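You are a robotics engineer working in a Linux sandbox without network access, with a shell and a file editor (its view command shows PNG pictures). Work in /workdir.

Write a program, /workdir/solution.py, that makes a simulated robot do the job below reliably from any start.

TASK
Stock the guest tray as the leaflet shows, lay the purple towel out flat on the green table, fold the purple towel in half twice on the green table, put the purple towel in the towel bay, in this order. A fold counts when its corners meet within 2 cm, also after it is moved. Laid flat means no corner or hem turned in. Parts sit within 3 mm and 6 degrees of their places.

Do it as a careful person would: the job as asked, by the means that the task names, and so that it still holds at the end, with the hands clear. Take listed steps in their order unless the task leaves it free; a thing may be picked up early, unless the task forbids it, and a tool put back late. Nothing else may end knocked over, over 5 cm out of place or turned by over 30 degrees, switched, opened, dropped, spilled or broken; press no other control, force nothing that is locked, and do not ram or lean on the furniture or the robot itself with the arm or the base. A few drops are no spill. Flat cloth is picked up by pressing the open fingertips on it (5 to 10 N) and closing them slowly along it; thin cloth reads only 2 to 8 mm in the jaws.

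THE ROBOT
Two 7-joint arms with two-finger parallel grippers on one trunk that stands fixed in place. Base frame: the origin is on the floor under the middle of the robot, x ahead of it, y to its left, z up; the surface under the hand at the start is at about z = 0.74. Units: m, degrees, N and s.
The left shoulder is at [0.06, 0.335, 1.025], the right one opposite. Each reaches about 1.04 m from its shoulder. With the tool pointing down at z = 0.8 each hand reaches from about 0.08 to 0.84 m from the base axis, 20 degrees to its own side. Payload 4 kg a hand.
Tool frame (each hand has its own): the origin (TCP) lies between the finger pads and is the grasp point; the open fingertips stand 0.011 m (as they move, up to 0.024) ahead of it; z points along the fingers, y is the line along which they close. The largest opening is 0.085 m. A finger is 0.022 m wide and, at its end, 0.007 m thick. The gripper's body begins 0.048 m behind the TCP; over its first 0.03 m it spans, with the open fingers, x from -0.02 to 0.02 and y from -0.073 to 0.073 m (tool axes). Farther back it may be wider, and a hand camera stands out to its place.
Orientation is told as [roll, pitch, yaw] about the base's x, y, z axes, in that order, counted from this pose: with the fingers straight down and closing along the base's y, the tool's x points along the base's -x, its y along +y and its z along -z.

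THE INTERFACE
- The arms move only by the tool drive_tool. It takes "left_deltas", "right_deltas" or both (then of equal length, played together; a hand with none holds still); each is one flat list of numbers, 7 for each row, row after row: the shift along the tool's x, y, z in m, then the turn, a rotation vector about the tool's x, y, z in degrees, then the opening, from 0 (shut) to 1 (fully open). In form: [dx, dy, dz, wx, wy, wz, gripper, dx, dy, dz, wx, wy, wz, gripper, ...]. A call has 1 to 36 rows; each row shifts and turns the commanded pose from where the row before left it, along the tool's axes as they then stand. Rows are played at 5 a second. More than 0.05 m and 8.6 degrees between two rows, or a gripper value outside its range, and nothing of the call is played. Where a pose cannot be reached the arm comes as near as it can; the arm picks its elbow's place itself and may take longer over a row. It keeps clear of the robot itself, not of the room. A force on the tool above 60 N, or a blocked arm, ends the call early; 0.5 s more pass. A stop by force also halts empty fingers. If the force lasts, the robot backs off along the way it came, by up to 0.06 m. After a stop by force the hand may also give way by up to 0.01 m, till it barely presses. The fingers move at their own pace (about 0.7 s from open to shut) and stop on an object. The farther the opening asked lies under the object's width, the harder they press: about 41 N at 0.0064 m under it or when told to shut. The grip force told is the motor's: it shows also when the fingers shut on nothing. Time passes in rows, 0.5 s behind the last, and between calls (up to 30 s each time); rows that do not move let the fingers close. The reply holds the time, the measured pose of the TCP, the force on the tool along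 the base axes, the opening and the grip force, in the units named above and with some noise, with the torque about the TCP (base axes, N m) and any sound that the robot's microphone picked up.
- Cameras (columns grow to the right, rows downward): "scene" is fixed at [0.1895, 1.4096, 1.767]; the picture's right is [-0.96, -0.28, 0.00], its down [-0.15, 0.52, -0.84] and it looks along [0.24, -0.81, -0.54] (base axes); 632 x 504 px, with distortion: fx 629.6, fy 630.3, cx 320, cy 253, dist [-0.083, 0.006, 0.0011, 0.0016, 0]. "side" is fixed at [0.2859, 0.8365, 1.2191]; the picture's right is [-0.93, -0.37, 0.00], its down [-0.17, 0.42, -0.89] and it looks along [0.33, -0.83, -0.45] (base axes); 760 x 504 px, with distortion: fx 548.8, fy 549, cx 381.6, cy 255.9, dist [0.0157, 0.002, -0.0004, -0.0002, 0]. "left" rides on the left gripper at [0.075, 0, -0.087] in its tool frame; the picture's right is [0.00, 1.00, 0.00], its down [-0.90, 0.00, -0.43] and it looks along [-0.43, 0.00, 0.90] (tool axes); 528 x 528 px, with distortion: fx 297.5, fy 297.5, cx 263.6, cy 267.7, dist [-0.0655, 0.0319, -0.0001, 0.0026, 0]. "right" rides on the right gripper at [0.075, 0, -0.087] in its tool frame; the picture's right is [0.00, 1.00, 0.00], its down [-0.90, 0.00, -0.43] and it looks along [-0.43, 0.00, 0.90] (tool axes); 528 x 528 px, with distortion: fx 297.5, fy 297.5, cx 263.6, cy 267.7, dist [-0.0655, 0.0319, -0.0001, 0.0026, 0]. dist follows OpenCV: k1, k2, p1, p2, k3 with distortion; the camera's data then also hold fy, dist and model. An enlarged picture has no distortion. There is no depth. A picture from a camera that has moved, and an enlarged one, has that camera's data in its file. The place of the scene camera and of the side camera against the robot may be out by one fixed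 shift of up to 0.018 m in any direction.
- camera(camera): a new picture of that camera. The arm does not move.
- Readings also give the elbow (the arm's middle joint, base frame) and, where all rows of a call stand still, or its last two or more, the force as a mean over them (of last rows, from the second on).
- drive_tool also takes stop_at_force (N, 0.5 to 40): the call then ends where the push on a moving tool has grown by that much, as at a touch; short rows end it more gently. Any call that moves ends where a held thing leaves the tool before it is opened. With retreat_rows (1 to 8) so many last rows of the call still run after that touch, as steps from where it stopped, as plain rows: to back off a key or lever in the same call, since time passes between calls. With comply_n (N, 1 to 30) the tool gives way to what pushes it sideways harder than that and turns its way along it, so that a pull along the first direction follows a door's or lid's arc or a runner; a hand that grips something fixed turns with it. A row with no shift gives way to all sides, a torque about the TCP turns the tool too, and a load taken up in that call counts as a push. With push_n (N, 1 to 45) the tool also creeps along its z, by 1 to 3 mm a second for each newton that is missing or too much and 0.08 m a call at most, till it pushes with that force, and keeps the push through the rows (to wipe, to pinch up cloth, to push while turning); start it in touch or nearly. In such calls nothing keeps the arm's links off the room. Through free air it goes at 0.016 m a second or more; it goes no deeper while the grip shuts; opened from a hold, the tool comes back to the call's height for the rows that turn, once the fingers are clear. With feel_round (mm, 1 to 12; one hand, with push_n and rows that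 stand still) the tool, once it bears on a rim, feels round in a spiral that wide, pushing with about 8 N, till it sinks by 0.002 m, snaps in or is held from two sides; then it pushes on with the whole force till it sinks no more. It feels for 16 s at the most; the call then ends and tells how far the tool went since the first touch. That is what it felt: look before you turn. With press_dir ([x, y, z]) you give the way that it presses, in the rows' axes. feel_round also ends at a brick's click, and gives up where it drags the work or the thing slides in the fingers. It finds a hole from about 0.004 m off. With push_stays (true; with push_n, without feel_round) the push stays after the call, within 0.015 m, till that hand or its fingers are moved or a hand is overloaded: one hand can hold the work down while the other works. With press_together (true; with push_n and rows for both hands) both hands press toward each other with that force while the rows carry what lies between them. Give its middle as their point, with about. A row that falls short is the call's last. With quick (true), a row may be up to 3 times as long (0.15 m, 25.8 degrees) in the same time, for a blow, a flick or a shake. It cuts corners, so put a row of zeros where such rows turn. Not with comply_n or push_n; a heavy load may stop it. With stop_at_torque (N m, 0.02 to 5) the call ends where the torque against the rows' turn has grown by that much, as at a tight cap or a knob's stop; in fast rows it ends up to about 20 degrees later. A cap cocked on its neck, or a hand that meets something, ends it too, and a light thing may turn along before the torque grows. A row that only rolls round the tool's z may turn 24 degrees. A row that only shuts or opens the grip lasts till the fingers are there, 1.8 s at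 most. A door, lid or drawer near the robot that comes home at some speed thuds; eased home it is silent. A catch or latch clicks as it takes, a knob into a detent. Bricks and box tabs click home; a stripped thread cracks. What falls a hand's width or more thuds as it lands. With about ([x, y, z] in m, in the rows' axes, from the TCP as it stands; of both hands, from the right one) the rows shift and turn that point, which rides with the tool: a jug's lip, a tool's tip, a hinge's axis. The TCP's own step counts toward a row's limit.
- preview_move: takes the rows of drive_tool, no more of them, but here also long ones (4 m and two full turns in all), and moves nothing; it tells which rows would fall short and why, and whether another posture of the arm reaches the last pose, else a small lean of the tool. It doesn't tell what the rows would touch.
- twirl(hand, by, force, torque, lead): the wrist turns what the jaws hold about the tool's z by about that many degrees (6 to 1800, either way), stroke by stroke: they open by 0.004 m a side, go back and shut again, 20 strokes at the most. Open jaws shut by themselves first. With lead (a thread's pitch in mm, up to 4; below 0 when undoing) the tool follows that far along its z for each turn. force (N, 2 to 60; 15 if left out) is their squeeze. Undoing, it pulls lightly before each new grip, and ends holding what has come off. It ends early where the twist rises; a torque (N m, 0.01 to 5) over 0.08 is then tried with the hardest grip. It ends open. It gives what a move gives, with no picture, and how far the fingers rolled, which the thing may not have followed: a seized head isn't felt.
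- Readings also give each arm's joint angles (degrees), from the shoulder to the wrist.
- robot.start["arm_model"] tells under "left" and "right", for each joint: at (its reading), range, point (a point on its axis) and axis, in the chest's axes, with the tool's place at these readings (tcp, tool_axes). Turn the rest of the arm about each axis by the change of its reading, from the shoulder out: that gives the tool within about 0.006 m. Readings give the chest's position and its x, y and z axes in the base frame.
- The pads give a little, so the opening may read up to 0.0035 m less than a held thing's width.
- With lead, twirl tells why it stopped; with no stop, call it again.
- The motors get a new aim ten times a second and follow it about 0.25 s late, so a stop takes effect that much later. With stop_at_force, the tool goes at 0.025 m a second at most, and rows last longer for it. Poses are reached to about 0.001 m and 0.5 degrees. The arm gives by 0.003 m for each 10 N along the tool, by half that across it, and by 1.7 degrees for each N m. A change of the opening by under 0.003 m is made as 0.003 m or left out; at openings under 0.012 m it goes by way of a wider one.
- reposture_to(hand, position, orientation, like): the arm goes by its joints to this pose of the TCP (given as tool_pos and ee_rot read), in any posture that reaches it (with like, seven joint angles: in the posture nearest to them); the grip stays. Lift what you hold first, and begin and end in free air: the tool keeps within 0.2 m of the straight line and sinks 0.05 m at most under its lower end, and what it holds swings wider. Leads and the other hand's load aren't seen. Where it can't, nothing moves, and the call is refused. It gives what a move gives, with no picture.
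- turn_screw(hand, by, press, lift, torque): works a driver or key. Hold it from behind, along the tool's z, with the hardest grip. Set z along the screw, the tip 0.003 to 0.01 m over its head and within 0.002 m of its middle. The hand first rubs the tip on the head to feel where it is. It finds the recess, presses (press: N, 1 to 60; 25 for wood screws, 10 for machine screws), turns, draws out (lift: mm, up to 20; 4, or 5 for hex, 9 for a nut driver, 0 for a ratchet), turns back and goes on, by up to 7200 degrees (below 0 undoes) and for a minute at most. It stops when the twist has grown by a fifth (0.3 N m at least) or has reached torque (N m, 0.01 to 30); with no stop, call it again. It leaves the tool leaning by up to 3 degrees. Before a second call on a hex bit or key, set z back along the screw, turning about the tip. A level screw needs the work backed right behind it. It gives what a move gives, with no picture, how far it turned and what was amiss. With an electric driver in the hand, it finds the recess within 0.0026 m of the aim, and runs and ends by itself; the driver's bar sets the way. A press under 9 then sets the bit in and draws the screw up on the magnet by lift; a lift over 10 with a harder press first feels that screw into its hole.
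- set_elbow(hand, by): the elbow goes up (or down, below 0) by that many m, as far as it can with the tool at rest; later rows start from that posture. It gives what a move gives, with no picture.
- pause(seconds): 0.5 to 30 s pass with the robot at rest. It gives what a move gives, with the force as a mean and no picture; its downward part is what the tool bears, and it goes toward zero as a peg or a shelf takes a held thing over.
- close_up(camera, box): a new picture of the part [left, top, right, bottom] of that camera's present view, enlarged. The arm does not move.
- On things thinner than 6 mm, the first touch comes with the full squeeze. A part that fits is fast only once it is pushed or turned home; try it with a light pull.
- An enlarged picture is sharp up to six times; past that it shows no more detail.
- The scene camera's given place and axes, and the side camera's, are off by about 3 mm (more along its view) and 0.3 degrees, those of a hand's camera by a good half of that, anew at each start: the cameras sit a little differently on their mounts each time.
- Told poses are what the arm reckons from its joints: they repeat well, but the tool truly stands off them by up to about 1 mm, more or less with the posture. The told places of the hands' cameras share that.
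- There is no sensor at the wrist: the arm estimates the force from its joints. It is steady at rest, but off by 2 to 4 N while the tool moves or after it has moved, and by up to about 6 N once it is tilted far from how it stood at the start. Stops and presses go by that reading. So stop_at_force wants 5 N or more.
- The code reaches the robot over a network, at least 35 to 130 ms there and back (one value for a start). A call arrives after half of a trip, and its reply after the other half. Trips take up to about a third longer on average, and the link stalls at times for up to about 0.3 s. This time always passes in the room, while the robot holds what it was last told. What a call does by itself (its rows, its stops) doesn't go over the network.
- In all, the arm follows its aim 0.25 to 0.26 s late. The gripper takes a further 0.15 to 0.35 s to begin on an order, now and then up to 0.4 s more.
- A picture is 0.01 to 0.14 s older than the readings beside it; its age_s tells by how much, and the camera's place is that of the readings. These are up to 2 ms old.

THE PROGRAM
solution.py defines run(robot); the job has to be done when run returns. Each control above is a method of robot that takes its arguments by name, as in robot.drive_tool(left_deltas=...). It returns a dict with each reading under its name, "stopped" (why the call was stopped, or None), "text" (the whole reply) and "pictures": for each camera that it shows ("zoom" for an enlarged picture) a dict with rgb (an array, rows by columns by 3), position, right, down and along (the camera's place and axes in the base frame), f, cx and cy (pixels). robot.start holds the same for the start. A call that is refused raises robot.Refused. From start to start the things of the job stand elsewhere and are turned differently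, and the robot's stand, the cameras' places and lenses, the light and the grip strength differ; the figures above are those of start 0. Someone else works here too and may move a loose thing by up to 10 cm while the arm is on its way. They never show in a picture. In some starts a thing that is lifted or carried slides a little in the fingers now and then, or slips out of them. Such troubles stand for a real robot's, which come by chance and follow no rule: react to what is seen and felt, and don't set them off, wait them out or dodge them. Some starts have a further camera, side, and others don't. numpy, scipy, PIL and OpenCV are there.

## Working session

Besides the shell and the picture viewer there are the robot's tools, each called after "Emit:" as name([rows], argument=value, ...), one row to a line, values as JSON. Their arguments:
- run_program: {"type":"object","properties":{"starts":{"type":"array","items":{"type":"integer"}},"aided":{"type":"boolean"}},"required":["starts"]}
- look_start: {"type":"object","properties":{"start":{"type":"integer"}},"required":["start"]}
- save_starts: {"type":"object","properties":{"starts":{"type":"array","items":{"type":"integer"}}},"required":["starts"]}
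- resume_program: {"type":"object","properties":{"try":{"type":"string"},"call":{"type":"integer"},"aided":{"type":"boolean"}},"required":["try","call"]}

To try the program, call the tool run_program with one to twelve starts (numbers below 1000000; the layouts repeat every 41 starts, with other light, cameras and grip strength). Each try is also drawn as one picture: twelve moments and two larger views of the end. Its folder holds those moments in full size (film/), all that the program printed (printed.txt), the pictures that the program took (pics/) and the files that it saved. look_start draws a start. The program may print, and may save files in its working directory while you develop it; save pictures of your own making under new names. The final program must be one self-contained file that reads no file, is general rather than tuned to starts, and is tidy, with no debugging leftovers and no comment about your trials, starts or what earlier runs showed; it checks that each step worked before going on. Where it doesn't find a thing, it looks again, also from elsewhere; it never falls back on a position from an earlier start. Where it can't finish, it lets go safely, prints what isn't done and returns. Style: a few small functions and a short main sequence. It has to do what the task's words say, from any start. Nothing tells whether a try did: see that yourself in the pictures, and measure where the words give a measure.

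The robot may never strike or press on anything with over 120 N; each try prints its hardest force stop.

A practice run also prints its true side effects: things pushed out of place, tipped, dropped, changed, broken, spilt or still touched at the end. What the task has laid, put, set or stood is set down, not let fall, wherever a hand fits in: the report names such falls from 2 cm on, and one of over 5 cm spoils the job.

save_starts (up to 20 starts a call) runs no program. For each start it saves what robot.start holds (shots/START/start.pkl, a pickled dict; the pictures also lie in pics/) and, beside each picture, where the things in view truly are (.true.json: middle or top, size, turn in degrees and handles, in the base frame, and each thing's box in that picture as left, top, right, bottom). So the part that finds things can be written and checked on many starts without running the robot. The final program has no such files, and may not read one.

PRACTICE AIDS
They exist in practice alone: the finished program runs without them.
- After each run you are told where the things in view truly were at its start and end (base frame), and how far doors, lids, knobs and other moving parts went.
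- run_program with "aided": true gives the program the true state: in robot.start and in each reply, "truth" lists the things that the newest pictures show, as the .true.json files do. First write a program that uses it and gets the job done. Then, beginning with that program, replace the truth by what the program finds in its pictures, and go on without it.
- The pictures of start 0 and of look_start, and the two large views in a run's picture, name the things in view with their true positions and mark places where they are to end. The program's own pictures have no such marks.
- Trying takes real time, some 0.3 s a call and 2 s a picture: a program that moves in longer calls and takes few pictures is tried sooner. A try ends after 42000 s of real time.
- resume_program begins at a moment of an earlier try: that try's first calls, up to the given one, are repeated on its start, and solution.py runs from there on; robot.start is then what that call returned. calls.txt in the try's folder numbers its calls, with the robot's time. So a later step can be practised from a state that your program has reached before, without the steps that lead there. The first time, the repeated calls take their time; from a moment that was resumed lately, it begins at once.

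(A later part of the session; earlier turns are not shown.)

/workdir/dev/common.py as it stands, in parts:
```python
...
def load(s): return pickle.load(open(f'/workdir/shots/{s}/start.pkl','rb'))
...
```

```bash
cd /workdir && grep -v "update\|  level\|   exp\|   step" runs/016_start20/log.txt | cut -c1-200 | head -170
```

```text
[12 11 55] relay cup left 0.07 [384. -24. 740.] yaw 0.0 tilt 0.0 grip [ 0.   0.  70.4] yaw -150.0 tilt 180.0
[14 20 62] close cup 0.8 [573.4 322.1 744.8] yaw 6.4 tilt 2.1
[17 25 73] grip cup 0.056 0.0555 19.3 [-0.4 -0.1  0.3] r[ 0.   0.3 -0.2] [3.4, 41.6, 4.4, 91.1, -4.1, 47.7, 152.5]
[19 29 87] in hand cup 0.78 [-0.7  0.2  0. ] r[-0.1  0.3 -0. ] | slid 0.78 [-0.7  0.3  0.1] r[-0.2  0.3  0. ]
[21 33 96] set down -0.1 [-2.0, -0.3, 2.3]
[23 38 106] seat cup 0.52 grip [ 0.   0.  70.4] yaw -90.0 tilt 180.0
[25 45 122] close cup 0.77 [383.6 -21.3 739.1] yaw -4.4 tilt 0.7
[28 50 134] grip cup 0.056 0.0555 19.3 [ 0.6 -0.2 -0.9] r[0.3 0.  0.3] [52.8, 36.3, 13.9, 105.4, -12.6, 39.6, -122.1]
[30 55 149] in hand cup 0.81 [ 0.1  0.3 -0. ] r[-0.2 -0.   0. ] | slid 0.83 [ 0.4  0.5 -0.4] r[-0.3  0.1  0. ]
[30 55 149] tray 0.91 [ 583.3 -527.4  740.3] yaw -41.1 tilt 0.2 seat moved [-0.2 -0.8 -0.3] r[0.1 0.1 0.1] part off [ -0.2   1.2 -29.3
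[32 56 153] in hand cup 0.82 [ 0.1  0.1 -0. ] r[-0.1  0.   0. ] | slid 0.83 [ 0.4  0.2 -0.4] r[-0.1  0.1  0. ]
[32 56 153] tray 0.91 [ 583.1 -527.5  740.4] yaw -41.1 tilt 0.1 seat moved [0.2 0.2 0. ] r[-0. -0.  0.] part off [ -0.1   0.1 -19.9
[35 61 169] lowered cup 0.2 [-0.1  0.5 -0.2] r[ 0.  -0.1  0.2] [0.4, -1.8, 0.6] [4.7, 47.5, 19.4, 78.3, -17.1, 56.7, -83.1]
[39 63 176] check cup 0.84 perched 0.57 [-1.3 -1.3 -0. ] r[-0.8  0.4  0.3] TRUE err [-0.9  0.3  0.5] yaw -106.0 tilt 0 z 0.791
[40 63 179] relay lid left 0.03 [384. -24. 740.] yaw 0.0 tilt 0.0 grip [ 0.   0.  39.1] yaw -135.0 tilt 180.0
[42 66 185] close lid 0.82 [479.4 329.  748.8] yaw 0.6 tilt 1.9
[45 72 198] grip lid 0.015 0.0155 20.7 [0.3 0.3 0.2] r[ 0.3  0.2 -0.2] [3.9, 36.8, 6.2, 111.2, -7.7, 32.3, 142.4]
[47 77 212] in hand lid 0.64 [-0.   0.3 -0. ] r[-0. -0. -0.] | slid 0.64 [0.9 0.3 4.7] r[ 0.  10.8 -0. ]
[49 80 220] set down 0.0 [-1.3, 1.4, 2.0]
[51 85 230] seat lid 0.35 grip [ 0.   0.  39.1] yaw -105.0 tilt 180.0
[53 88 237] close lid 0.77 [384.2 -23.7 741.1] yaw -2.2 tilt 0.9
[56 93 259] grip lid 0.015 0.0155 16.6 [ 0.  -0.2  0.3] r[-0.2 -0.4 -0.2] [55.1, 40.4, 18.0, 106.6, -20.7, 35.9, -129.1]
[57 95 269] stopped: stopped in row 6 (right hand): the held thing left the tool; the commanded pose is now the measured one []
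[57 95 269] Trouble: stopped in row 6 (right hand): the held thing left the tool; the commanded pose is now the measured one
[72 112 363] seat lid 0.79 grip [ 0.   0.  39.1] yaw -90.0 tilt 180.0
[74 122 394] close lid 0.77 [386.9 -23.7 741.5] yaw 0.6 tilt 1.2
[77 128 420] grip lid 0.015 0.0155 18.3 [-0.1  0.1 -0.7] r[-0.3  0.3  0.1] [56.9, 41.0, 20.7, 105.6, -22.2, 37.8, -113.1]
[79 133 450] in hand lid 0.63 [ 0.3  0.2 -0. ] r[-0.1 -0.  -0. ] | slid 0.65 [ 0.1  0.1 -0.4] r[-0.1 -1.5 -0. ]
[79 133 450] tray 0.9 [ 583.1 -527.4  740.3] yaw -41.1 tilt 0.1 seat moved [-0.4 -0.6 -0.3] r[ 0.1  0.  -0.1] part off [  1.3   1.4 -23.3
[81 134 459] in hand lid 0.65 [-0.1 -0.1 -0. ] r[-0. -0. -0.] | slid 0.66 [-0.1 -0.1 -0.6] r[ 0. -1. -0.]
[81 134 459] tray 0.89 [ 583.2 -527.4  740.4] yaw -41.1 tilt 0.1 seat moved [-0. -0.  0.] r[ 0. -0. -0.] part off [ -0.1   0.4 -13.3
[84 138 483] lowered lid -0.8 [ 0.6 -0.2  0.8] r[-0.2  0.3  0.1] [-1.1, -1.6, 0.5] [9.5, 46.3, 28.2, 75.6, -21.6, 63.5, -80.3]
[87 141 494] check lid 0.67 perched 0.47 [ 0.2 -0.6  0. ] r[-0.2  0.   0.1] TRUE err [0.5 0.8 1. ] yaw -108.0 tilt 0 z 0.836
[88 141 496] relay toothbrush box left 0.3 [384. -24. 740.] yaw 165.0 tilt 0.0 grip [  0.    0.  149.4] yaw 180.0 tilt 180.0
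[90 144 507] close toothbrush box 0.86 [650.5 272.9 750. ] yaw 85.7 tilt 0.3
[93 149 534] grip toothbrush box 0.018 0.0175 15.2 [-0.5  0.  -0.3] r[0.1 0.1 0.4] [13.6, 45.9, 17.5, 66.2, -13.5, 69.7, 97.7]
[95 154 564] in hand toothbrush box 0.79 [-1.6 -0.5  0. ] r[ 0.1  0.1 -0. ] | slid 0.8 [-0.3 -0.6 -0.1] r[ 0.2  0.5 -0. ]
[97 158 585] set down -0.4 [-0.7, 0.7, 2.3]
[99 164 613] seat toothbrush box 0.13 grip [  0.   0. 149.] yaw 90.0 tilt 180.0
[101 167 627] close toothbrush box 0.89 [385.6 -24.2 741.2] yaw 165.5 tilt 0.1
[104 172 646] grip toothbrush box 0.024 0.0235 13.5 [-0.4 -0.4  0.3] r[-0.1  0.4  0.3] [61.4, 30.2, 26.9, 100.2, -16.2, 53.8, -133.1]
[106 177 681] in hand toothbrush box 0.8 [-0.3 -0.1 -0. ] r[-0.   0.1 -0. ] | slid 0.8 [-0.9 -0.1  2.2] r[0.1 0.8 0. ]
[106 177 681] tray 0.9 [ 583.  -527.3  740.3] yaw -41.1 tilt 0.0 seat moved [ 0.1 -0.   0. ] r[-0.  -0.   0.1] part off [ -0.4   0.1 -39.1
[108 178 690] in hand toothbrush box 0.8 [ 0.1 -0.4 -0. ] r[0.1 0.  0. ] | slid 0.8 [-0.3 -0.3  1.6] r[0.2 0.6 0. ]
[108 178 690] tray 0.89 [ 583.1 -527.5  740.3] yaw -41.2 tilt 0.0 seat moved [ 0.1 -0.3 -0. ] r[-0. -0.  0.] part off [ -0.1   0.4 -28.6
[111 184 719] lowered toothbrush box 0.3 [-0.5 -0.7 -0.3] r[-0.  -0.1  0. ] [-0.1, -0.5, 0.4] [4.7, 54.3, 35.5, 54.0, -28.6, 79.0, -107.2]
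[115 187 741] check toothbrush box 0.79 perched 0.41 [-0.6 -0.8  0. ] r[-0.4  0.2 -0.1] TRUE err [0.3 0.3 0. ] yaw -41.0 tilt 0 z 0.825
[116 187 743] relay toothbrush box left 0.17 [384. -24. 740.] yaw 60.0 tilt 0.0 grip [  0.    0.  149.4] yaw 180.0 tilt 180.0
[118 190 753] close toothbrush box 0.87 [655.3 332.9 748.9] yaw 85.5 tilt 0.5
[121 195 772] grip toothbrush box 0.018 0.0175 14.5 [-0.3 -0.5 -0.5] r[ 0.1 -0.2 -0.1] [15.2, 48.3, 33.7, 65.9, -25.6, 72.6, 111.1]
[123 200 802] in hand toothbrush box 0.8 [-0.5  0.3  0. ] r[-0.1  0.2  0. ] | slid 0.81 [-0.1  0.5  1.4] r[-0.2  0.9 -0. ]
[125 204 823] set down -0.4 [-2.1, 0.9, 1.5]
[127 208 844] seat toothbrush box 2.03 grip [  6.1  -0.  150.7] yaw -0.0 tilt 165.0
[129 214 869] close toothbrush box 0.91 [382.9 -22.5 740.3] yaw 60.6 tilt 0.3
[132 220 905] grip toothbrush box 0.018 0.0175 14.8 [ 0.2 -0.9 -0.4] r[0.1 0.1 0.4] [40.3, 38.9, -10.0, 83.1, 9.6, 73.4, 7.7]
[134 226 940] in hand toothbrush box 0.66 [-1.7  0.1  0.5] r[-0.1 -0.   0. ] | slid 0.68 [-6.4  0.   2.2] r[-0.1 -1.8  0.1]
[134 226 940] tray 0.85 [ 583.  -527.4  740. ] yaw -41.2 tilt 0.0 seat moved [ 0.1 -0.1 -0. ] r[0. 0. 0.] part off [-12.9   0.5 -36.5
[136 228 949] in hand toothbrush box 0.56 [0.4 0.2 0. ] r[-0.  0. -0.] | slid 0.57 [-5.2 -0.1  2.3] r[ 0.1 -1.8  0. ]
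[136 228 949] tray 0.84 [ 582.7 -527.2  739.9] yaw -41.2 tilt 0.0 seat moved [ 0.4 -0.  -0.1] r[0. 0. 0.] part off [ -7.6  -0.6 -28.2
[139 231 972] lowered toothbrush box 20.9 [ -6.3  -0.5 -19.9] r[ 0.1  0.1 -0.1] [-2.0, -0.5, 1.4] [-14.9, 49.0, -16.9, 58.7, 24.3, 63.3, 134.7]
[142 232 986] in hand toothbrush box 0.56 [-0.1 -0.2  0.1] r[ 0. -0. -0.] | slid 0.56 [-1.7 -0.4  1.5] r[ 0.1 -0.   0. ]
[142 232 986] tray 0.85 [ 582.8 -527.2  740. ] yaw -41.2 tilt 0.0 seat moved [-0.2  0.   0.1] r[0.  0.  0.1] part off [ -7.8   0.4 -28.2
[145 236 1003] lowered toothbrush box 21.2 [ -6.4   0.7 -20.2] r[-0.1 -0.1  0.3] [-1.1, -0.1, 0.9] [-15.0, 48.7, -16.9, 59.4, 24.3, 62.6, 134.2]
[148 238 1012] in hand toothbrush box 0.56 [-0.6 -0.   0.1] r[ 0.1 -0.1 -0. ] | slid 0.58 [-4.1 -0.1  1.4] r[ 0.1 -1.3 -0. ]
[148 238 1012] tray 0.85 [ 583.3 -527.4  740.1] yaw -41.2 tilt 0.0 seat moved [-0.3  0.2  0.1] r[-0.   0.  -0.1] part off [ -7.5   0.9 -28. 
[151 241 1028] lowered toothbrush box 21.0 [ -5.7   1.  -20.3] r[-0.3 -0.3 -0.1] [-1.9, -1.8, 2.3] [-15.2, 48.4, -17.1, 60.1, 24.4, 62.0, 134.4]
[154 242 1039] in hand toothbrush box 0.56 [-0.3 -0.4  0.1] r[ 0.1 -0.1 -0. ] | slid 0.57 [-4.2 -0.4  1.8] r[ 0.1 -1.2  0. ]
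[154 242 1039] tray 0.85 [ 583.  -527.4  740. ] yaw -41.2 tilt 0.0 seat moved [ 0.1 -0.2 -0. ] r[0.  0.  0.1] part off [ -7.8  -1.7 -26.9
[157 246 1055] lowered toothbrush box 20.8 [ -5.2   0.8 -20.1] r[-0.   0.1  0.1] [0.0, -0.6, 0.4] [-15.2, 49.1, -17.2, 58.6, 24.1, 63.3, 134.7]
[160 248 1063] in hand toothbrush box 0.57 [0.2 0.  0.1] r[ 0. -0. -0.] | slid 0.57 [ 0.8 -0.1  0.4] r[ 0.1  0.6 -0. ]
[160 248 1063] tray 0.84 [ 582.8 -527.1  739.8] yaw -41.2 tilt 0.0 seat moved [ 0.4  0.  -0.1] r[0. 0. 0.] part off [ -7.9  -0.2 -27.5
[163 251 1080] lowered toothbrush box 20.9 [ -5.3   0.2 -20.2] r[ 0.1  0.  -0.1] [-0.8, -0.7, 1.1] [-15.1, 48.9, -17.2, 59.0, 24.3, 63.1, 134.6]
[166 253 1090] in hand toothbrush box 0.57 [-0.2 -0.4  0.1] r[ 0.1 -0.1 -0. ] | slid 0.57 [-3.6 -0.5  1.6] r[ 0.1 -1.1 -0. ]
[166 253 1090] tray 0.84 [ 582.7 -527.1  740.1] yaw -41.2 tilt 0.0 seat moved [ 0.1  0.1 -0. ] r[-0.   0.  -0.1] part off [ -7.6  -0.1 -27.9
[169 257 1109] lowered toothbrush box 21.0 [ -5.5   2.  -20.3] r[-0.6 -0.2  0.2] [-1.3, -0.9, 0.7] [-15.8, 48.4, -17.6, 60.1, 24.0, 62.0, 134.6]
[170 257 1110] Trouble: the toothbrush box would not go into its seat
[175 264 1152] in hand toothbrush box 0.81 [ 4.7  0.4 -1. ] r[ 0.1  0.  -0. ] | slid 0.91 [4.4 0.1 1.8] r[-0.   1.8 -0. ]
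[175 264 1152] SLID
[177 268 1167] set down -0.4 [-0.4, -1.9, 0.2]
[189 279 1219] seat toothbrush box 2.38 grip [  6.1   0.  150.7] yaw 180.0 tilt 165.0
[191 287 1240] close toothbrush box 0.92 [371.1 -10.6 742.8] yaw 138.7 tilt 6.7
[194 293 1260] grip toothbrush box 0.018 0.0175 15.0 [ 0.1 -0.  -0.6] r[-0.3  0.3 -0.2] [50.0, 29.8, -6.5, 100.2, 22.7, 54.7, -111.0]
[196 299 1298] in hand toothbrush box 0.66 [-0.8 -0.   0.1] r[ 0.1 -0.6  0. ] | slid 0.67 [-1.1 -0.2  0.3] r[ 0.1 -0.7  0.1]
[196 299 1298] tray 0.81 [ 583.3 -526.9  740. ] yaw -41.1 tilt 0.1 seat moved [ 0.6 -1.1 -0. ] r[ 0.1  0.1 -0.1] part off [  5.9   2.1 -34.7
[198 300 1306] in hand toothbrush box 0.64 [-0.5 -0.7 -0. ] r[-0.1 -0.1 -0. ] | slid 0.65 [-0.9 -0.9  0.4] r[ 0.  -0.2  0. ]
[198 300 1306] tray 0.8 [ 583.4 -526.7  740.1] yaw -41.1 tilt 0.0 seat moved [ 0.1 -0.1  0. ] r[-0.  -0.   0.1] part off [  7.5  -0.  -28.6
[201 306 1340] lowered toothbrush box 2.5 [ 2.  -1.2 -2.1] r[ 0.3  0.2 -0.1] [-0.7, -0.1, 1.1] [-5.8, 47.7, 3.5, 63.2, 7.3, 55.6, -36.5]
[202 308 1358]   again 2.5
[206 311 1373] check toothbrush box 0.87 perched 0.55 [ 0.3 -2.   0.1] r[-0.6 -0.1  0.2] TRUE err [0.9 0.  0. ] yaw -41.0 tilt 0 z 0.825
[207 311 1375] relay soap dish left 2.31 [392.  60. 740.] yaw 45.0 tilt 0.0 grip [-5.   0.  29.9] yaw -0.0 tilt 165.0
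[208 319 1402] elbow left 0.101 [62.7, 46.1, 80.5, 128.6, -46.4, 50.7, -69.7]
[209 322 1413]    -> [35.6, 24.6, 32.4, 127.8, -3.3, 33.6, -118.5]
[210 322 1414] close soap dish 0.95 [368.  346.2 744.4] yaw 115.3 tilt 6.6
[213 327 1434] grip soap dish 0.05 0.0512 19.2 [-0.4 -0.4 -0.2] r[ 0.   0.1 -0.1] [29.9, 37.8, 27.4, 126.0, -7.8, 27.7, -114.5]
[215 332 1463] in hand soap dish 0.61 [-0.1 -0.7 -0.1] r[-0.1 -0.1  0.2] | slid 0.76 [-3.2 -1.6 -0.7] r[  0.1 -10.5  -0.1]
[217 337 1484] set down -5.6 [0.2, 0.3, 1.3]
[219 344 1506] seat soap dish 3.15 grip [ 0.   0.  23.1] yaw -90.0 tilt 180.0
[221 348 1517] close soap dish 0.88 [391.4  60.6 739.5] yaw 44.8 tilt 3.0
[224 354 1537] grip soap dish 0.074 0.074 18.3 [0.  0.9 0. ] r[ 0.3 -0.3  0.3] [49.2, 46.8, 0.0, 92.9, -0.3, 39.9, -94.6]
[226 359 1561] in hand soap dish 0.61 [ 4.6  1.1 -0. ] r[-0.   0.1 -0. ] | slid 0.77 [-3.4  1.6  7.9] r[ 0.  -2.4  0. ]
[226 359 1561] SLID
[226 359 1561] tray 0.87 [ 583.  -527.3  740.5] yaw -41.1 tilt 0.0 seat moved [ 0.5  0.1 -0. ] r[-0.  -0.  -0.1] part off [ -5.6   1.4 -16.6
[228 360 1569] in hand soap dish 0.79 [ 0.3 -3.2  0. ] r[-0.1  0.1  0. ] | slid 0.79 [ 0.1 -0.1 -0.7] r[-0.  -2.3  0.1]
[228 360 1569] tray 0.85 [ 582.7 -527.   740. ] yaw -41.0 tilt 0.0 seat moved [0.3 0.4 0. ] r[ 0.  0. -0.] part off [  0.8  -3.2 -12.9
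[231 364 1590] lowered soap dish 2.0 [-0.4  0.1 -2. ] r[-0.1  0.   0.2] [1.2, -1.3, 1.3] [2.4, 47.7, 23.2, 86.6, -19.8, 50.8, -104.4]
[232 366 1600]   again 1.2
[235 368 1613] check soap dish 0.82 perched 0.89 [-3.1  1.3 -0.1] r[ 0.7 -0.2 -0. ] TRUE err [ 0.1  2.  -5.1] yaw -41.0 tilt 0 z 0.775
[235 368 1613] Trouble: the soap dish does not sit in its place
[250 387 1688] relay soap dish right 1.8 [380. -44. 740.] yaw -15.0 tilt 0.0 grip [ 0.   0.  23.1] yaw 90.0 tilt 180.0
[252 392 1702] close soap dish 0.92 [ 579.  -439.8  766.3] yaw -40.9 tilt 0.9
[255 398 1725] grip soap dish 0.074 0.074 18.3 [-0.5  0.3 -0.9] r[ 0.2  0.1 -0.2] [-15.3, 46.4, -5.1, 87.3, 4.8, 46.6, 57.7]
[257 403 1748] in hand soap dish 0.7 [ 0.3 -0.1  0. ] r[-0.1 -0.3  0.1] | slid 0.78 [-3.6 -1.5  3.3] r[-0.3 -4.3  0.2]
[259 406 1768] set down -0.1 [-0.2, -0.8, 1.2]
[260 407 1771] seat soap dish 3.36 grip [ 0.   0.  23.1] yaw -90.0 tilt 180.0
[262 414 1789] close soap dish 0.86 [379.2 -44.1 739.4] yaw -15.0 tilt 0.8
[265 419 1808] grip soap dish 0.074 0.074 18.7 [ 0.1 -0.   0.1] r[ 0.4  0.2 -0.2] [61.4, 42.8, 28.6, 110.8, -33.8, 34.8, -115.6]
[267 424 1830] in hand soap dish 0.56 [2.9 1.9 0. ] r[-0.1  0.2  0. ] | slid 0.77 [-4.3  1.7  8.1] r[-0.  -4.   0.1]
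[267 424 1830] SLID
[267 424 1830] tray 0.85 [ 582.8 -527.4  740.2] yaw -41.1 tilt 0.1 seat moved [-0.3 -0.4 -0.5] r[ 0.1 -0.1 -0.1] part off [ -2.1   3.1 -13.8
[269 425 1838] in hand soap dish 0.81 [-0.1 -0.2 -0. ] r[-0.   0.1  0. ] | slid 0.76 [-0.5 -0.   0.3] r[ 0.  -1.4 -0. ]
[269 425 1838] tray 0.86 [ 582.9 -527.4  740.2] yaw -41.1 tilt 0.0 seat moved [ 0.1 -0.1  0. ] r[ 0.  0. -0.] part off [  0.3   0.1 -12.6
[272 429 1857] lowered soap dish 1.2 [ 0.   0.2 -1.2] r[ 0.2  0.3 -0.3] [-0.5, 1.4, 0.1] [12.4, 52.5, 40.7, 85.3, -33.0, 56.8, -94.9]
[275 431 1872] check soap dish 0.9 perched 0.82 [-1.5 -2.2  0. ] r[-0.4  0.2 -0.2] TRUE err [ 0.2  0.4 -2. ] yaw -41.0 tilt 7 z 0.772
[276 431 1874] relay soap left 1.51 [380. -44. 740.] yaw -15.0 tilt 0.0 grip [-0.  -4.4 34.6] yaw 90.0 tilt 165.0
[278 439 1898] close soap 0.97 [371.3 208.2 744.5] yaw 5.6 tilt 12.2
[281 444 1918] grip soap 0.062 0.0648 19.5 [-0.3  0.3 -0.4] r[-0.2 -0.1 -0.4] [41.2, 36.8, 11.3, 120.1, 10.1, 32.6, -135.0]
[283 448 1933] in hand soap 0.69 [-0.7 -0.1 -0.3] r[-0.  0.  0.] | slid 0.75 [-0.9  0.5 -1.8] r[-0.1 -6.5  0.1]
[285 452 1945] set down -1.0 [-0.1, 2.2, 1.7]
[287 460 1966] seat soap 2.36 grip [ 0.   0.  33.1] yaw -90.0 tilt 180.0
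[289 464 1976] close soap 0.96 [377.  -38.9 737.9] yaw -16.1 tilt 4.7
[292 470 1990] grip soap 0.062 0.062 18.0 [-0.2  0.  -0.6] r[-0.  0.  0.] [62.6, 41.8, 30.1, 110.3, -33.8, 36.9, -117.0]
[294 474 2010] in hand soap 0.69 [ 2.2  1.4 -0. ] r[ 0.  0. -0.] | slid 0.93 [-0.7  0.   4.7] r[ 0.  -3.  -0.1]
[294 474 2010] SLID
[294 474 2010] tray 0.84 [ 583.2 -527.2  740.3] yaw -41.2 tilt 0.0 seat moved [-0.6 -0.2  0. ] r[0.  0.  0.2] part off [  0.6   0.7 -27.5
[296 476 2014] in hand soap 0.94 [-0.   0.1 -0. ] r[-0. -0.  0.] | slid 0.94 [ 0.2  0.  -0.2] r[0.  0.5 0. ]
[296 476 2014] tray 0.85 [ 583.2 -527.1  740.2] yaw -41.2 tilt 0.0 seat moved [-0.  0. -0.] r[ 0.  0. -0.] part off [  1.1   0.2 -23.2
[299 480 2032] lowered soap 3.4 [-0.  -0.2 -3.4] r[ 0.1 -0.1  0. ] [-0.5, 0.5, 0.4] [12.1, 51.0, 40.8, 85.2, -33.5, 57.8, -94.9]
[300 482 2041]   again 1.2
[303 485 2049] check soap 0.92 perched 0.92 [-0.4 -0.7  0.1] r[-0.1  0.  -0.9] TRUE err [ 0.7  1.2 -2.9] yaw -41.0 tilt 7 z 0.779
[304 485 2051] relay shampoo left 0.01 [380. -44. 740.] yaw 0.0 tilt 0.0 grip [ 0.   0.  72.4] yaw -150.0 tilt 180.0
[306 488 2058] close shampoo 0.88 [639.7 201.3 747.8] yaw 0.0 tilt 0.2
[309 494 2071] grip shampoo 0.03 0.03 17.8 [-0.4  0.5 -0.6] r[ 0. -0.  0.] [-1.7, 54.4, -29.6, 69.7, 26.9, 62.5, 120.2]
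[310 496 2076] stopped: stopped in row 6 (left hand): the held thing left the tool; the commanded pose is now the measured one []
[310 496 2076] Trouble: stopped in row 6 (left hand): the held thing left the tool; the commanded pose is now the measured one
[325 515 2133] relay shampoo left 0.01 [384. -24. 740.] yaw 0.0 tilt 0.0 grip [ 0.   0.  72.4] yaw -150.0 tilt 180.0
[327 520 2142] close shampoo 0.89 [632.5 208.6 747.9] yaw 0.5 tilt 0.2
[330 525 2155] grip shampoo 0.03 0.03 18.1 [-0.3 -0.  -1. ] r[ 0.5  0.1 -0.3] [-3.1, 53.4, -30.1, 72.3, 26.9, 60.9, 120.0]
[332 529 2169] in hand shampoo 0.85 [ 0.6  0.8 -0. ] r[-0.6  0.2  0. ] | slid 0.85 [0.8 0.9 0. ] r[-0.7  0.3  0. ]
[334 533 2180] set down -0.1 [-1.6, -0.3, 1.8]
[336 538 2191] seat shampoo 0.83 grip [ 0.   0.  72.4] yaw -105.0 tilt 180.0
[338 545 2209] close shampoo 0.86 [384.2 -23.3 740.4] yaw 1.1 tilt 0.1
[341 550 2222] grip shampoo 0.03 0.03 17.2 [-0.6 -0.1  0.3] r[ 0.1 -0.1  0.3] [55.0, 36.6, 17.3, 105.3, -15.8, 40.4, -134.2]
[342 552 2229] stopped: stopped in row 7 (right hand): the held thing left the tool; the commanded pose is now the measured one []
[342 552 2229] Trouble: stopped in row 7 (right hand): the held thing left the tool; the commanded pose is now the measured one
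[357 570 2283] relay shampoo right 3.81 [ 384. -236.  740.] yaw 120.0 tilt 0.0 grip [-19.4   0.   68.1] yaw 180.0 tilt 120.0
[359 579 2301] close shampoo 0.94 [386.8 -27.1 755. ] yaw 4.7 tilt 91.4
[362 585 2319] grip shampoo 0.03 0.0295 18.6 [ 0.2 -1.1 -0.5] r[0.5 0.3 0. ] [94.5, 46.3, 29.8, 117.0, 26.3, 24.5, -117.6]
[364 591 2344] in hand shampoo 0.85 [ 0.   0.7 -0.1] r[-0.5  0.1  0.5] | slid 0.87 [ 0.9  0.8 -1.4] r[-0.4  0.8  0.8]
[366 594 2357] set down 1.5 [1.3, -1.3, -3.3]
[367 595 2363] seat shampoo 0.48 grip [ 0.   0.  72.4] yaw -120.0 tilt 180.0
[369 599 2376] close shampoo 0.85 [ 382.9 -236.5  739.9] yaw 2.6 tilt 0.2
[372 605 2389] grip shampoo 0.03 0.0295 17.2 [-0.3 -0.2  0.1] r[-0.1 -0.2 -0.1] [37.0, 28.6, 28.3, 126.2, -26.6, 30.9, -108.3]
[374 609 2409] in hand shampoo 0.83 [-0.5  0.2 -0. ] r[ 0.   0.2 -0. ] | slid 0.83 [-0.3  0.2 -0.4] r[ 0.1  0.1 -0. ]
[374 609 2409] tray 0.85 [ 583.  -527.1  740.3] yaw -41.2 tilt 0.1 seat moved [-0.8 -0.5 -0.5] r[ 0.1 -0.1 -0. ] part off [  1.8   1.1 -40.5
[376 610 2416] in hand shampoo 0.82 [ 0.4 -0.2 -0. ] r[ 0.   0.1 -0. ] | slid 0.82 [ 4.8  0.3 -0.5] r[-0.3  3.2 -0. ]
[376 610 2416] tray 0.84 [ 583.  -527.4  740.2] yaw -41.2 tilt 0.0 seat moved [ 0.3 -0.2 -0. ] r[0.  0.  0.1] part off [ -0.   -0.4 -28.7
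[379 616 2442] lowered shampoo 0.1 [ 0.2  0.3 -0.1] r[-0.  -0.1 -0.4] [-1.0, -2.1, 2.1] [0.0, 53.8, 32.5, 70.8, -29.6, 63.4, -95.9]
[383 618 2456] check shampoo 0.9 perched 0.62 [-0.9  0.   0.1] r[-0.5  0.4 -0.2] TRUE err [0.4 0.4 0.1] yaw -156.0 tilt 0 z 0.788
[384 618 2458] relay body wash left 0.14 [ 384. -236.  740.] yaw 0.0 tilt 0.0 grip [ 0.   0.  72.4] yaw -90.0 tilt 180.0
[387 629 2488] close body wash 0.9 [405.7 258.7 749. ] yaw -1.2 tilt 0.2
```

```bash
cd /workdir && cat runs/016_start20/printed.txt | tail -30; ls dev; cat dev/exp_base.py | tail -80
```

```text
Trouble: stopped in row 6 (right hand): the held thing left the tool; the commanded pose is now the measured one
Trouble: the toothbrush box would not go into its seat
Trouble: the soap dish does not sit in its place
Trouble: stopped in row 6 (left hand): the held thing left the tool; the commanded pose is now the measured one
Trouble: stopped in row 7 (right hand): the held thing left the tool; the commanded pose is now the measured one
Trouble: stopped in row 5 (left hand): the held thing left the tool; the commanded pose is now the measured one
col.py
common.py
e1.py
e2.py
e3.py
e4.py
e5.py
e6.py
e7.py
e8.py
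exp_base.py
kv.py
last.py
lib.py
s1.py
t1.py
t10.py
t11.py
t12.py
t13.py
t14.py
t2.py
t3.py
t4.py
t5.py
t6.py
t7.py
t8.py
t9.py
import time, pickle
import numpy as np, cv2
from scipy.spatial.transform import Rotation as Rot
R0=np.diag([-1.,1,-1])
def rpy(r=0,p=0,y=0): return Rot.from_euler('xyz',[r,p,y],degrees=True).as_matrix()@R0
class Bot:
    def __init__(s,robot):
        s.r=robot; s.last=robot.start; s.grip={h:min(1,robot.start[h+'_width']/0.085) for h in('left','right')}
    def call(s,name,**k):
        t=time.time(); r=getattr(s.r,name)(**k)
        if 'clock' in r: s.last=r
        s.dt=time.time()-t
        return r
    def pose(s,h): return np.array(s.last[h+'_tool_pos']), rpy(*s.last[h+'_ee_rot'])
    def rows(s,h,way,step=0.04,ang=8):
        p,R=s.pose(h); out=[]; g=s.grip[h]
        for w in way:
            q,Q=np.array(w[0],float),w[1]; g2=w[2] if len(w)>2 and w[2] is not None else g
            rv=Rot.from_matrix(R.T@Q).as_rotvec()
            n=w[3] if len(w)>3 else int(max(1,np.ceil(np.linalg.norm(q-p)/step),np.ceil(np.degrees(np.linalg.norm(rv))/ang)))
            d=(q-p)/n
            for i in range(n):
                out.append([*(R.T@d),*np.degrees(rv/n),g+(g2-g)*(i+1)/n]); R=R@Rot.from_rotvec(rv/n).as_matrix()
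            p=q; g=g2
        s.grip[h]=g
        return out
    def go(s,left=None,right=None,step=0.04,ang=8,**k):
        rows={h:s.rows(h,w,step,ang) for h,w in(('left',left),('right',right)) if w}
        n=max(len(v) for v in rows.values())
        for h,v in rows.items(): v+=[[0]*6+[v[-1][6]]]*(n-len(v))
        for i in range(0,n,36):
            r=s.call('drive_tool',**{h+'_deltas':[float(np.clip(x,0,1)) if j==6 else float(x) for row in v[i:i+36] for j,x in enumerate(row)] for h,v in rows.items()},**k)
            if r['stopped']: print('stopped',r['stopped']); break
        return r
    def show(s,h,tag=''):
        l=s.last; print(tag,h,'t',l['clock'],'real %.1f'%s.dt,l[h+'_tool_pos'],l[h+'_ee_rot'],'F',l[h+'_force'],'w',l[h+'_width'],'gf',l[h+'_grip_force'],'q',l[h+'_joint angles'])
    def shot(s,cam,box=None):
        r=s.call('camera',camera=cam) if box is None else s.call('close_up',camera=cam,box=[int(b) for b in box])
        return r['pictures']['zoom' if box is not None else cam]
def zoom_at(b,cam,X,r):
    p=b.r.start['pictures'][cam] if not hasattr(b,'cams') else b.cams[cam]
    C=np.array([p['right'],p['down'],p['along']]); c=C@(np.array(X)-p['position'])
    u,v=p['f']*c[0]/c[2]+p['cx'],p['f']*c[1]/c[2]+p['cy']; h=p['f']*r/c[2]; H,W=p['rgb'].shape[:2]
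    return b.shot(cam,[max(0,u-h*1.5),max(0,v-h),min(W,u+h*1.5),min(H,v+h)])
def towel(b,tag=''):
    t=[t for t in b.last.get('truth',[]) if t['name']=='purple towel']
    if not t:
        r=b.call('camera',camera='side'); t=[t for t in r['truth'] if t['name']=='purple towel']
    t=t[0]; print(tag,'towel',{k:v for k,v in t.items() if k not in('name','corners')})
    return np.array(t['own_corners'])
def both(b,tag=''):
    l=b.last
    print(tag,'t',l['clock'],'real %.1f'%b.dt,*[f"{h[0]}:{l[h+'_tool_pos']} F{l[h+'_force']} w{l[h+'_width']}" for h in('left','right')])
def pinch(b,hs,n=8,push=7):
    k={}
    for h in hs:
        g=b.grip[h]; k[h+'_deltas']=[x for i in range(n+4) for x in [0,0,0,0,0,0,float(np.clip(g*(1-(i-2)/n),0,g))]]; b.grip[h]=0
    return b.call('drive_tool',push_n=push,**k)
def pinch2(b,hs,n=10,push=7,pre=4):
    k={}
    for h in hs:
        g=b.grip[h]; k[h+'_deltas']=[x for i in range(n+pre+3) for x in [0.0002*(-1)**i,0,0,0,0,0,float(np.clip(g*(1-(i+1-pre)/n),0,g))]]; b.grip[h]=0
    return b.call('drive_tool',push_n=push,**k)
def getcams(b):
    b.cams={'side':b.shot('side')}
V=np.array; Z=V([0,0,1.]); X=V([1.,0,0]); Y=V([0,1.,0])
def flat(p): return V([p[0],p[1],0.])
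def hemframe(out,tilt,camside):
    "tool frame closing along out; the outer finger is lower by tilt"
    y=out*camside; z=-Z; x=np.cross(y,z); R=np.array([x,y,z]).T
    return Rot.from_rotvec(np.cross(Z,out)*np.radians(tilt)).as_matrix()@R
def pinch3(b,h,out,n=8,push=7,pre=2,keep=1.0):
    g=b.grip[h]; p,R=b.pose(h); d=R.T@(-out*g*0.085/2/n*keep); d[2]=0
    rows=[[0,0,0,0,0,0,g]]*pre+[[*d,0,0,0,g*(1-(i+1)/n)] for i in range(n)]+[[0]*7]*2
    b.grip[h]=0
    return b.call('drive_tool',push_n=push,**{h+'_deltas':[float(x) for r in rows for x in r]})
def arc(p,e,R,z0,z1,hh=0.10,n=16): return [(p+(e-p)*(1-np.cos(t))/2+Z*(z0+(z1-z0)*t/np.pi+hh*np.sin(t)),R) for t in np.linspace(0,np.pi,n+1)[1:]]
```

```bash
cd /workdir && for f in dev/e[0-9]*.py; do echo "#### $f"; cat $f; done | cut -c1-220 | tail -150
```

```text
    snap('right',[[100,60,430,390]]); snap('left')
    b.go(right=[([0.56,-0.29,0.92],rpy(0,0,-268))],left=[([0.52,0.38,0.98],rpy(0,0,268))])
    snap('right',[[100,60,430,390]]); snap('left')
    r=b.call('preview_move',right_deltas=[0,0,0,0,0,100,1, 0.5,0,0,0,0,0,1]); print(r.keys(),r['text'])
    r=b.call('preview_move',right_deltas=[0,0,0,0,0,-100,1]); print(r['text'])
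    for g in (0.75,0.5,0.25,0):
        p,R=b.pose('right'); b.go(right=[(p,R,g,1)]); snap('right')
    b.shot('side'); b.shot('scene')
    pickle.dump(pics,open('e1.pkl','wb'))
#### dev/e2.py
def run(robot):
    b=Bot(robot); V=np.array
    A,B,C,D=towel(b)
    R=rpy(0,0,0)
    pl=V([B[0]+0.015,B[1]-0.032,0]); pr=V([C[0]+0.015,C[1]+0.03,0]); Z=V([0,0,1.])
    b.go(left=[(pl+0.86*Z,R,0.5)],right=[(pr+0.86*Z,R,0.5)]); both(b,'above')
    for i in range(2):
        b.call('pause',seconds=0.5); both(b,'settle')
    for i in range(3):
        b.call('drive_tool',right_deltas=[0.0003,0,0,0,0,0,0.5]); both(b,'small')
    b.shot('left'); b.shot('right')
    b.go(left=[(pl+0.775*Z,R)],right=[(pr+0.772*Z,R)]); both(b,'low')
    r=pinch(b,['left','right']); both(b,'pinched'); print(r['text'][-600:])
    zoom_at(b,'side',B,0.07); b.shot('right'); towel(b)
    pl,pr=b.pose('left')[0],b.pose('right')[0]
    b.go(left=[(pl+0.02*Z,R)],right=[(pr+0.02*Z,R)],step=0.01); both(b,'lifted')
    zoom_at(b,'side',B,0.07); towel(b)
    d=V([-0.10,0,0.01])
    b.go(left=[(pl+d,R)],right=[(pr+d,R)],step=0.015); both(b,'pulled')
    zoom_at(b,'side',(A+C)/2,0.17); towel(b)
    b.go(left=[(pl+d-0.008*Z,R),(pl+d-0.008*Z,R,0.5,3),(pl+d+0.1*Z,R)],right=[(pr+d-0.008*Z,R),(pr+d-0.008*Z,R,0.5,3),(pr+d+0.1*Z,R)],step=0.02); both(b,'released')
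    zoom_at(b,'side',(A+C)/2,0.17); towel(b); b.shot('right')
#### dev/e3.py
def run(robot):
    b=Bot(robot); getcams(b)
    A,B,C,D=towel(b)
    RL,RR=rpy(0,0,90),rpy(0,0,-90)
    pl=flat(A)-0.017*X-0.018*Y; pr=flat(D)-0.017*X+0.018*Y
    b.go(left=[(pl+0.86*Z,RL,0.5),(pl+0.769*Z,RL)],right=[(pr+0.86*Z,RR,0.5),(pr+0.769*Z,RR)]); both(b,'above')
    zoom_at(b,'side',A+0.08*Z,0.16); b.shot('right')
    r=pinch2(b,['left','right']); both(b,'pinched')
    zoom_at(b,'side',A,0.05); b.shot('right'); towel(b)
    el=flat(B)+0.028*X-0.018*Y; er=flat(C)+0.028*X+0.018*Y; er[1]=el[1]+pr[1]-pl[1]
    def arc(p,e,R,ts): return [(p+(e-p)*(1-np.cos(t))/2+Z*(0.768+0.012*t/np.pi+0.10*np.sin(t)),R) for t in ts]
    ts=np.linspace(0,np.pi,17)[1:]
    b.go(left=arc(pl,el,RL,ts[:8]),right=arc(pr,er,RR,ts[:8])); both(b,'mid')
    zoom_at(b,'side',(A+B)/2+0.03*Z,0.12); towel(b)
    b.go(left=arc(pl,el,RL,ts[8:]),right=arc(pr,er,RR,ts[8:])); both(b,'end')
    zoom_at(b,'side',B+0.05*X,0.08); b.shot('right'); towel(b)
    rel=lambda e,R:[(e+0.782*Z,R,0.5,3),(e+0.86*Z-0.03*X,R)]
    b.go(left=rel(el,RL),right=rel(er,RR),step=0.02); both(b,'released')
    zoom_at(b,'side',(B+C)/2+0.06*X,0.12); b.shot('right'); towel(b)
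#### dev/e4.py
def run(robot):
    b=Bot(robot); getcams(b); b.grip={'left':0,'right':0}
    A,B,C,D=towel(b)
    RL,RR=rpy(0,0,90),rpy(0,0,-90)
    pl,pr=flat(b.pose('left')[0]),flat(b.pose('right')[0])
    el=flat(B)+0.042*X-0.018*Y; er=flat(C)+0.042*X+0.018*Y
    b.go(left=arc(pl,el,RL,.768,.78),right=arc(pr,er,RR,.768,.78)); both(b,'end'); towel(b)
    rel=lambda e,R:[(e+0.782*Z,R,0.5,3),(e+0.86*Z-0.03*X,R)]
    b.go(left=rel(el,RL),right=rel(er,RR),step=0.02); both(b,'released')
    zoom_at(b,'side',(B+C)/2+0.06*X,0.12); A,B,C,D=towel(b)
    # second fold: left hand takes the left end
    out=Y; R=hemframe(out,8,1); w=0.05
    m=flat((A+B)/2)+0.075*X; m[1]=max(A[1],B[1]); p=m+out*(0.005-w/2)
    b.go(left=[(p+0.86*Z,R,w/0.085),(p+0.772*Z,R)],right=[([0.45,-0.35,0.95],RR)]); both(b,'above')
    zoom_at(b,'side',m,0.06)
    pinch3(b,'left',out); both(b,'pinched')
    zoom_at(b,'side',m,0.06); b.shot('left'); A,B,C,D=towel(b)
    p=flat(b.pose('left')[0]); e=flat((C+D)/2)+0.075*X+0.048*Y
    R=hemframe(out,0,1); w=arc(p,e,R,.77,.79)
    b.go(left=w[:8]); both(b,'mid'); zoom_at(b,'side',(p+e)/2+0.79*Z,0.12); towel(b)
    b.go(left=w[8:]); both(b,'end'); zoom_at(b,'side',e+0.76*Z+0.05*Y,0.09); b.shot('left'); towel(b)
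    b.go(left=[(e+0.792*Z,R,0.6,3),(e+0.87*Z-0.03*Y,R)],step=0.02); both(b,'released')
    zoom_at(b,'side',e+0.76*Z+0.05*Y,0.09); b.shot('left'); towel(b)
#### dev/e5.py
def run(robot):
    b=Bot(robot); getcams(b)
    A,B,C,D=towel(b)
    out=Y; m=flat((A+B)/2)+0.075*X+0.75*Z
    zoom_at(b,'side',m,0.06)
    pinch3(b,'left',out); both(b,'pinched')
    zoom_at(b,'side',m,0.06); b.shot('left'); A,B,C,D=towel(b)
    p=flat(b.pose('left')[0]); e=flat((C+D)/2)+0.075*X+0.048*Y
    R=hemframe(out,0,1); w=arc(p,e,R,.77,.792)
    b.go(left=w[:8]); both(b,'mid'); zoom_at(b,'side',(p+e)/2+0.79*Z,0.12); towel(b)
    b.go(left=w[8:]); both(b,'end'); zoom_at(b,'side',e+0.76*Z+0.05*Y,0.09); b.shot('left'); towel(b)
    b.go(left=[(e+0.792*Z,R,0.6,3),(e+0.87*Z-0.03*Y,R)],step=0.02); both(b,'released')
    zoom_at(b,'side',e+0.76*Z+0.05*Y,0.09); b.shot('left'); towel(b)
#### dev/e6.py
def run(robot):
    b=Bot(robot); getcams(b)
    A,B,C,D=towel(b)
    out=-Y; w=0.065; R=hemframe(out,11,-1)
    m=flat(C)+0.07*X; m[1]=A[1]; p=m+out*(0.006-w/2)
    b.go(left=[([0.45,0.25,1.0],rpy(0,0,0))])
    b.go(right=[(p+0.88*Z,R,w/0.085),(p+0.776*Z,R)]); both(b,'above')
    zoom_at(b,'side',m+0.76*Z+0.04*Y,0.09); b.shot('right')
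    pinch3(b,'right',out); both(b,'pinched')
    zoom_at(b,'side',m+0.76*Z+0.04*Y,0.09); b.shot('right'); towel(b)
    p=flat(b.pose('right')[0]); R=hemframe(out,0,-1)
    b.go(right=[(p+0.83*Z+0.02*Y,R),(p+0.90*Z+0.06*Y,R),(p+0.96*Z+0.06*Y,R)],step=0.025); both(b,'up')
    zoom_at(b,'side',p+0.86*Z+0.06*Y,0.13); towel(b)
    a=np.radians(20); out=V([np.sin(a),-np.cos(a),0]); R=hemframe(out,0,-1); c=V([0.619,-0.47,0])
    s=c-out*0.06; e=c+out*0.035
    b.go(right=[(s+0.96*Z,R)],step=0.03); b.go(right=[(s+0.905*Z,R)],step=0.02); both(b,'over')
    zoom_at(b,'side',c+0.83*Z,0.13); towel(b)
    b.go(right=[(s+(e-s)*np.sin(t)+Z*(0.795+0.11*np.cos(t)),R) for t in np.linspace(0,np.pi/2,11)[1:]]); both(b,'laid')
    zoom_at(b,'side',c+0.78*Z,0.10); b.shot('right'); towel(b)
    b.go(right=[(e+0.797*Z,R,0.7,3),(e+0.90*Z+0.02*out,R)],step=0.02); both(b,'released')
    zoom_at(b,'side',c+0.78*Z,0.10); b.shot('right'); towel(b)
#### dev/e7.py
def run(robot):
    b=Bot(robot); getcams(b); b.grip['right']=0
    a=np.radians(20); out=V([np.sin(a),-np.cos(a),0]); R=hemframe(out,0,-1); c=V([0.619,-0.47,0]); e=c+out*0.035
    r=b.go(right=[(e+0.797*Z,R,0.7,3),(e+0.90*Z+0.02*out,R)],step=0.02); both(b,'released'); print(r['stopped'],[l for l in r['text'].split('\n') if not l.startswith(('left_','right_','chest'))])
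    b.go(right=[(e+0.90*Z+0.02*out,R)],step=0.02); both(b,'up')
    b.shot('right'); towel(b)
#### dev/e8.py
def run(robot):
    b=Bot(robot); getcams(b); T=b.r.start['truth']; pics={}
    def keep(n,p): p['pose']=b.pose('left'); pics[n]=p
    R=rpy(0,0,-90)
    b.go(right=[([0.55,-0.40,0.90],R)],left=[([0.42,0.45,0.93],rpy(0,0,20))])
    p0=b.pose('right')[0]
    def step(d,tag,n=1):
        b.call('drive_tool',right_deltas=[*map(float,R.T@V(d)/n),0,0,0,1]*n); step.c=step.c+V(d)
        print(tag,'cmd',np.round(step.c*1e3,1),'err',np.round((b.pose('right')[0]-p0-step.c)*1e3,1),b.last['right_ee_rot'],b.last['right_force'])
    step.c=np.zeros(3)
    for i in range(6): step([0.0004,0,0],'x+')
    for i in range(7): step([-0.0004,0,0],'x-')
    for i in range(5): step([0,0.0004,0],'y+')
    for i in range(6): step([0,-0.0004,0],'y-')
    step([0,0,-0.01],'down'); step([0,0,-0.01],'down'); step([0.0005,0,-0.005],'down x+'); step([0,0.0005,-0.005],'down y+'); step([0,0,-0.01],'down slow',5); step([-0.0005,0,-0.005],'down x-'); step([0,-0.0005,-0.005],'
    step([0,0,0.02],'up'); step([0,0,-0.02],'down'); step([0.02,0,0.02],'upx'); step([-0.02,0,0],'x');step([0,0,-0.02],'down')
    step([0,0.02,0.02],'upy'); step([0,-0.02,0],'y');step([0,0,-0.02],'down'); step([0,0,-0.02],'down',10)
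    b.go(right=[([0.5,-0.45,1.0],R)])
    keep('hand_a',zoom_at(b,'side',V([0.42,0.45,1.02]),0.13))
    b.go(left=[([0.42,0.45,0.93],rpy(0,0,110))]); keep('hand_b',zoom_at(b,'side',V([0.42,0.45,1.02]),0.13))
    b.go(left=[([0.42,0.45,0.93],rpy(0,0,110),0.3)]); keep('hand_c',zoom_at(b,'side',V([0.42,0.45,1.02]),0.13))
    R=rpy(0,0,0)
    for name,z,w,yaw in (('green cup lid',0.787,0.008,20),('yellow soap bar',0.772,0.060,-2),('green rinsing cup',0.815,0.054,90),('body wash bottle',0.832,0.016,0),('white soap dish',0.768,0.072,140)):
        c=V([t for t in T if t['name']==name][0]['centre']); R=rpy(0,0,yaw); g=min(1,(w+0.024)/0.085)
        b.go(left=[(flat(c)+0.95*Z,R,g),(flat(c)+(z+0.06)*Z,R)]); keep(name+' top',b.shot('left',[132,130,396,394]))
        b.go(left=[(flat(c)+z*Z,R),(flat(c)+z*Z,R,w/0.085,1)],step=0.02); print(name,b.last['left_width'],b.last['left_grip_force'],b.last['left_force'])
        b.go(left=[(flat(c)+0.97*Z,R),([0.42,0.55,1.05],R)]); print(name,b.last['left_width'],b.last['left_grip_force'])
        keep(name+' held',b.shot('left')); keep(name+' side',zoom_at(b,'side',V([0.42,0.55,1.02]),0.05))
        b.go(left=[(flat(c)+0.97*Z,R),(flat(c)+(z+0.02)*Z,R),(flat(c)+z*Z,R,None,3),(flat(c)+z*Z,R,g,1),(flat(c)+0.95*Z,R)])
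    pickle.dump(pics,open('e8.pkl','wb'))
```

View /workdir/start0/pics/000_side.png

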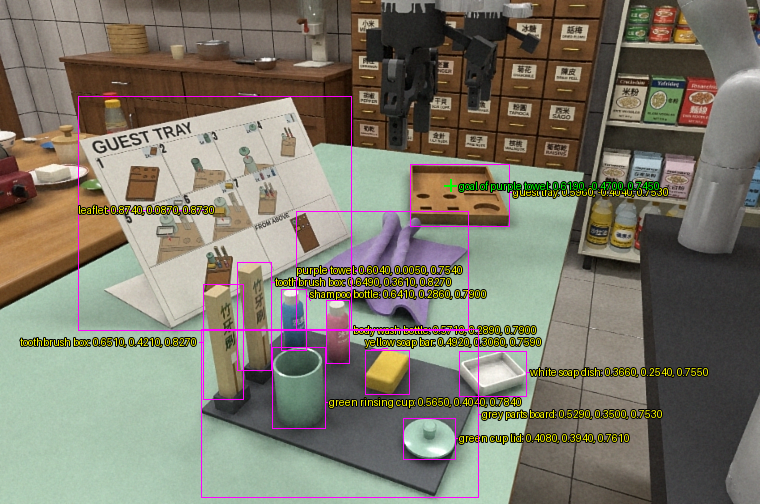

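```bash
cd /workdir && cat dev/common.py | head -30; python3 - <<'E'
import json,glob
t=json.load(open(glob.glob('shots/0/pics/*scene*.true.json')[0]))
ts=t if isinstance(t,list) else t.get('things',t)
for x in ts:
    if 'towel' in x['name'] or 'table' in x['name']: print(x)
E
```

```text
import pickle, json, glob, os, numpy as np, cv2
def load(s): return pickle.load(open(f'/workdir/shots/{s}/start.pkl','rb'))
def truth(s):
    out={}
    for f in sorted(glob.glob(f'/workdir/shots/{s}/pics/*.true.json')):
        for t in json.load(open(f))['things']:
            key=(t['name'],tuple(t.get('centre',t.get('top',[]))))
            out[key]=t
    return list(out.values())
def sheet(ims,cols,name,scale=1.0):
    h=max(i.shape[0] for i in ims); w=max(i.shape[1] for i in ims)
    rows=(len(ims)+cols-1)//cols
    S=np.zeros((rows*h,cols*w,3),np.uint8)
    for k,i in enumerate(ims):
        if i.ndim==2: i=np.dstack([i]*3)
        S[k//cols*h:k//cols*h+i.shape[0],k%cols*w:k%cols*w+i.shape[1]]=i
    if scale!=1: S=cv2.resize(S,None,fx=scale,fy=scale,interpolation=cv2.INTER_AREA)
    cv2.imwrite(name,S[:,:,::-1])
def label(im,s):
    im=np.ascontiguousarray(im).copy()
    cv2.putText(im,str(s),(5,22),cv2.FONT_HERSHEY_SIMPLEX,0.7,(255,0,0),2)
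    return im
def project(p,X):
    C=np.array([p['right'],p['down'],p['along']]); c=(np.asarray(X)-p['position'])@C.T
    x,y=c[...,0]/c[...,2],c[...,1]/c[...,2]
    if p.get('dist') is not None:
        k1,k2,p1,p2,k3=p['dist']; r=x*x+y*y; s=1+r*(k1+r*(k2+r*k3))
        x,y=x*s+2*p1*x*y+p2*(r+2*x*x), y*s+p1*(r+2*y*y)+2*p2*x*y
    return np.stack([p['f']*x+p['cx'],p.get('fy',p['f'])*y+p['cy']],-1)
def rect(p,o,ex,ey,xs,ys):
{'name': 'purple towel', 'centre': [0.604, 0.005, 0.754], 'corners': [[0.489, -0.117, 0.743], [0.687, -0.168, 0.758], [0.731, 0.129, 0.743], [0.484, 0.175, 0.744]], 'top_z': 0.783, 'own_corners': [[0.731, 0.129, 0.743], [0.484, 0.175, 0.744], [0.489, -0.117, 0.743], [0.687, -0.168, 0.758]], 'lies_open': 0.62, 'box': [260, 230, 367, 318]}
{'name': 'green table', 'top': [0.72, 0.0, 0.74], 'size': [1.44, 0.8], 'yaw': -90.0}
{'name': 'towel bay', 'top': [0.619, -0.47, 0.745], 'size': [0.194, 0.194], 'yaw': 20.0}
```

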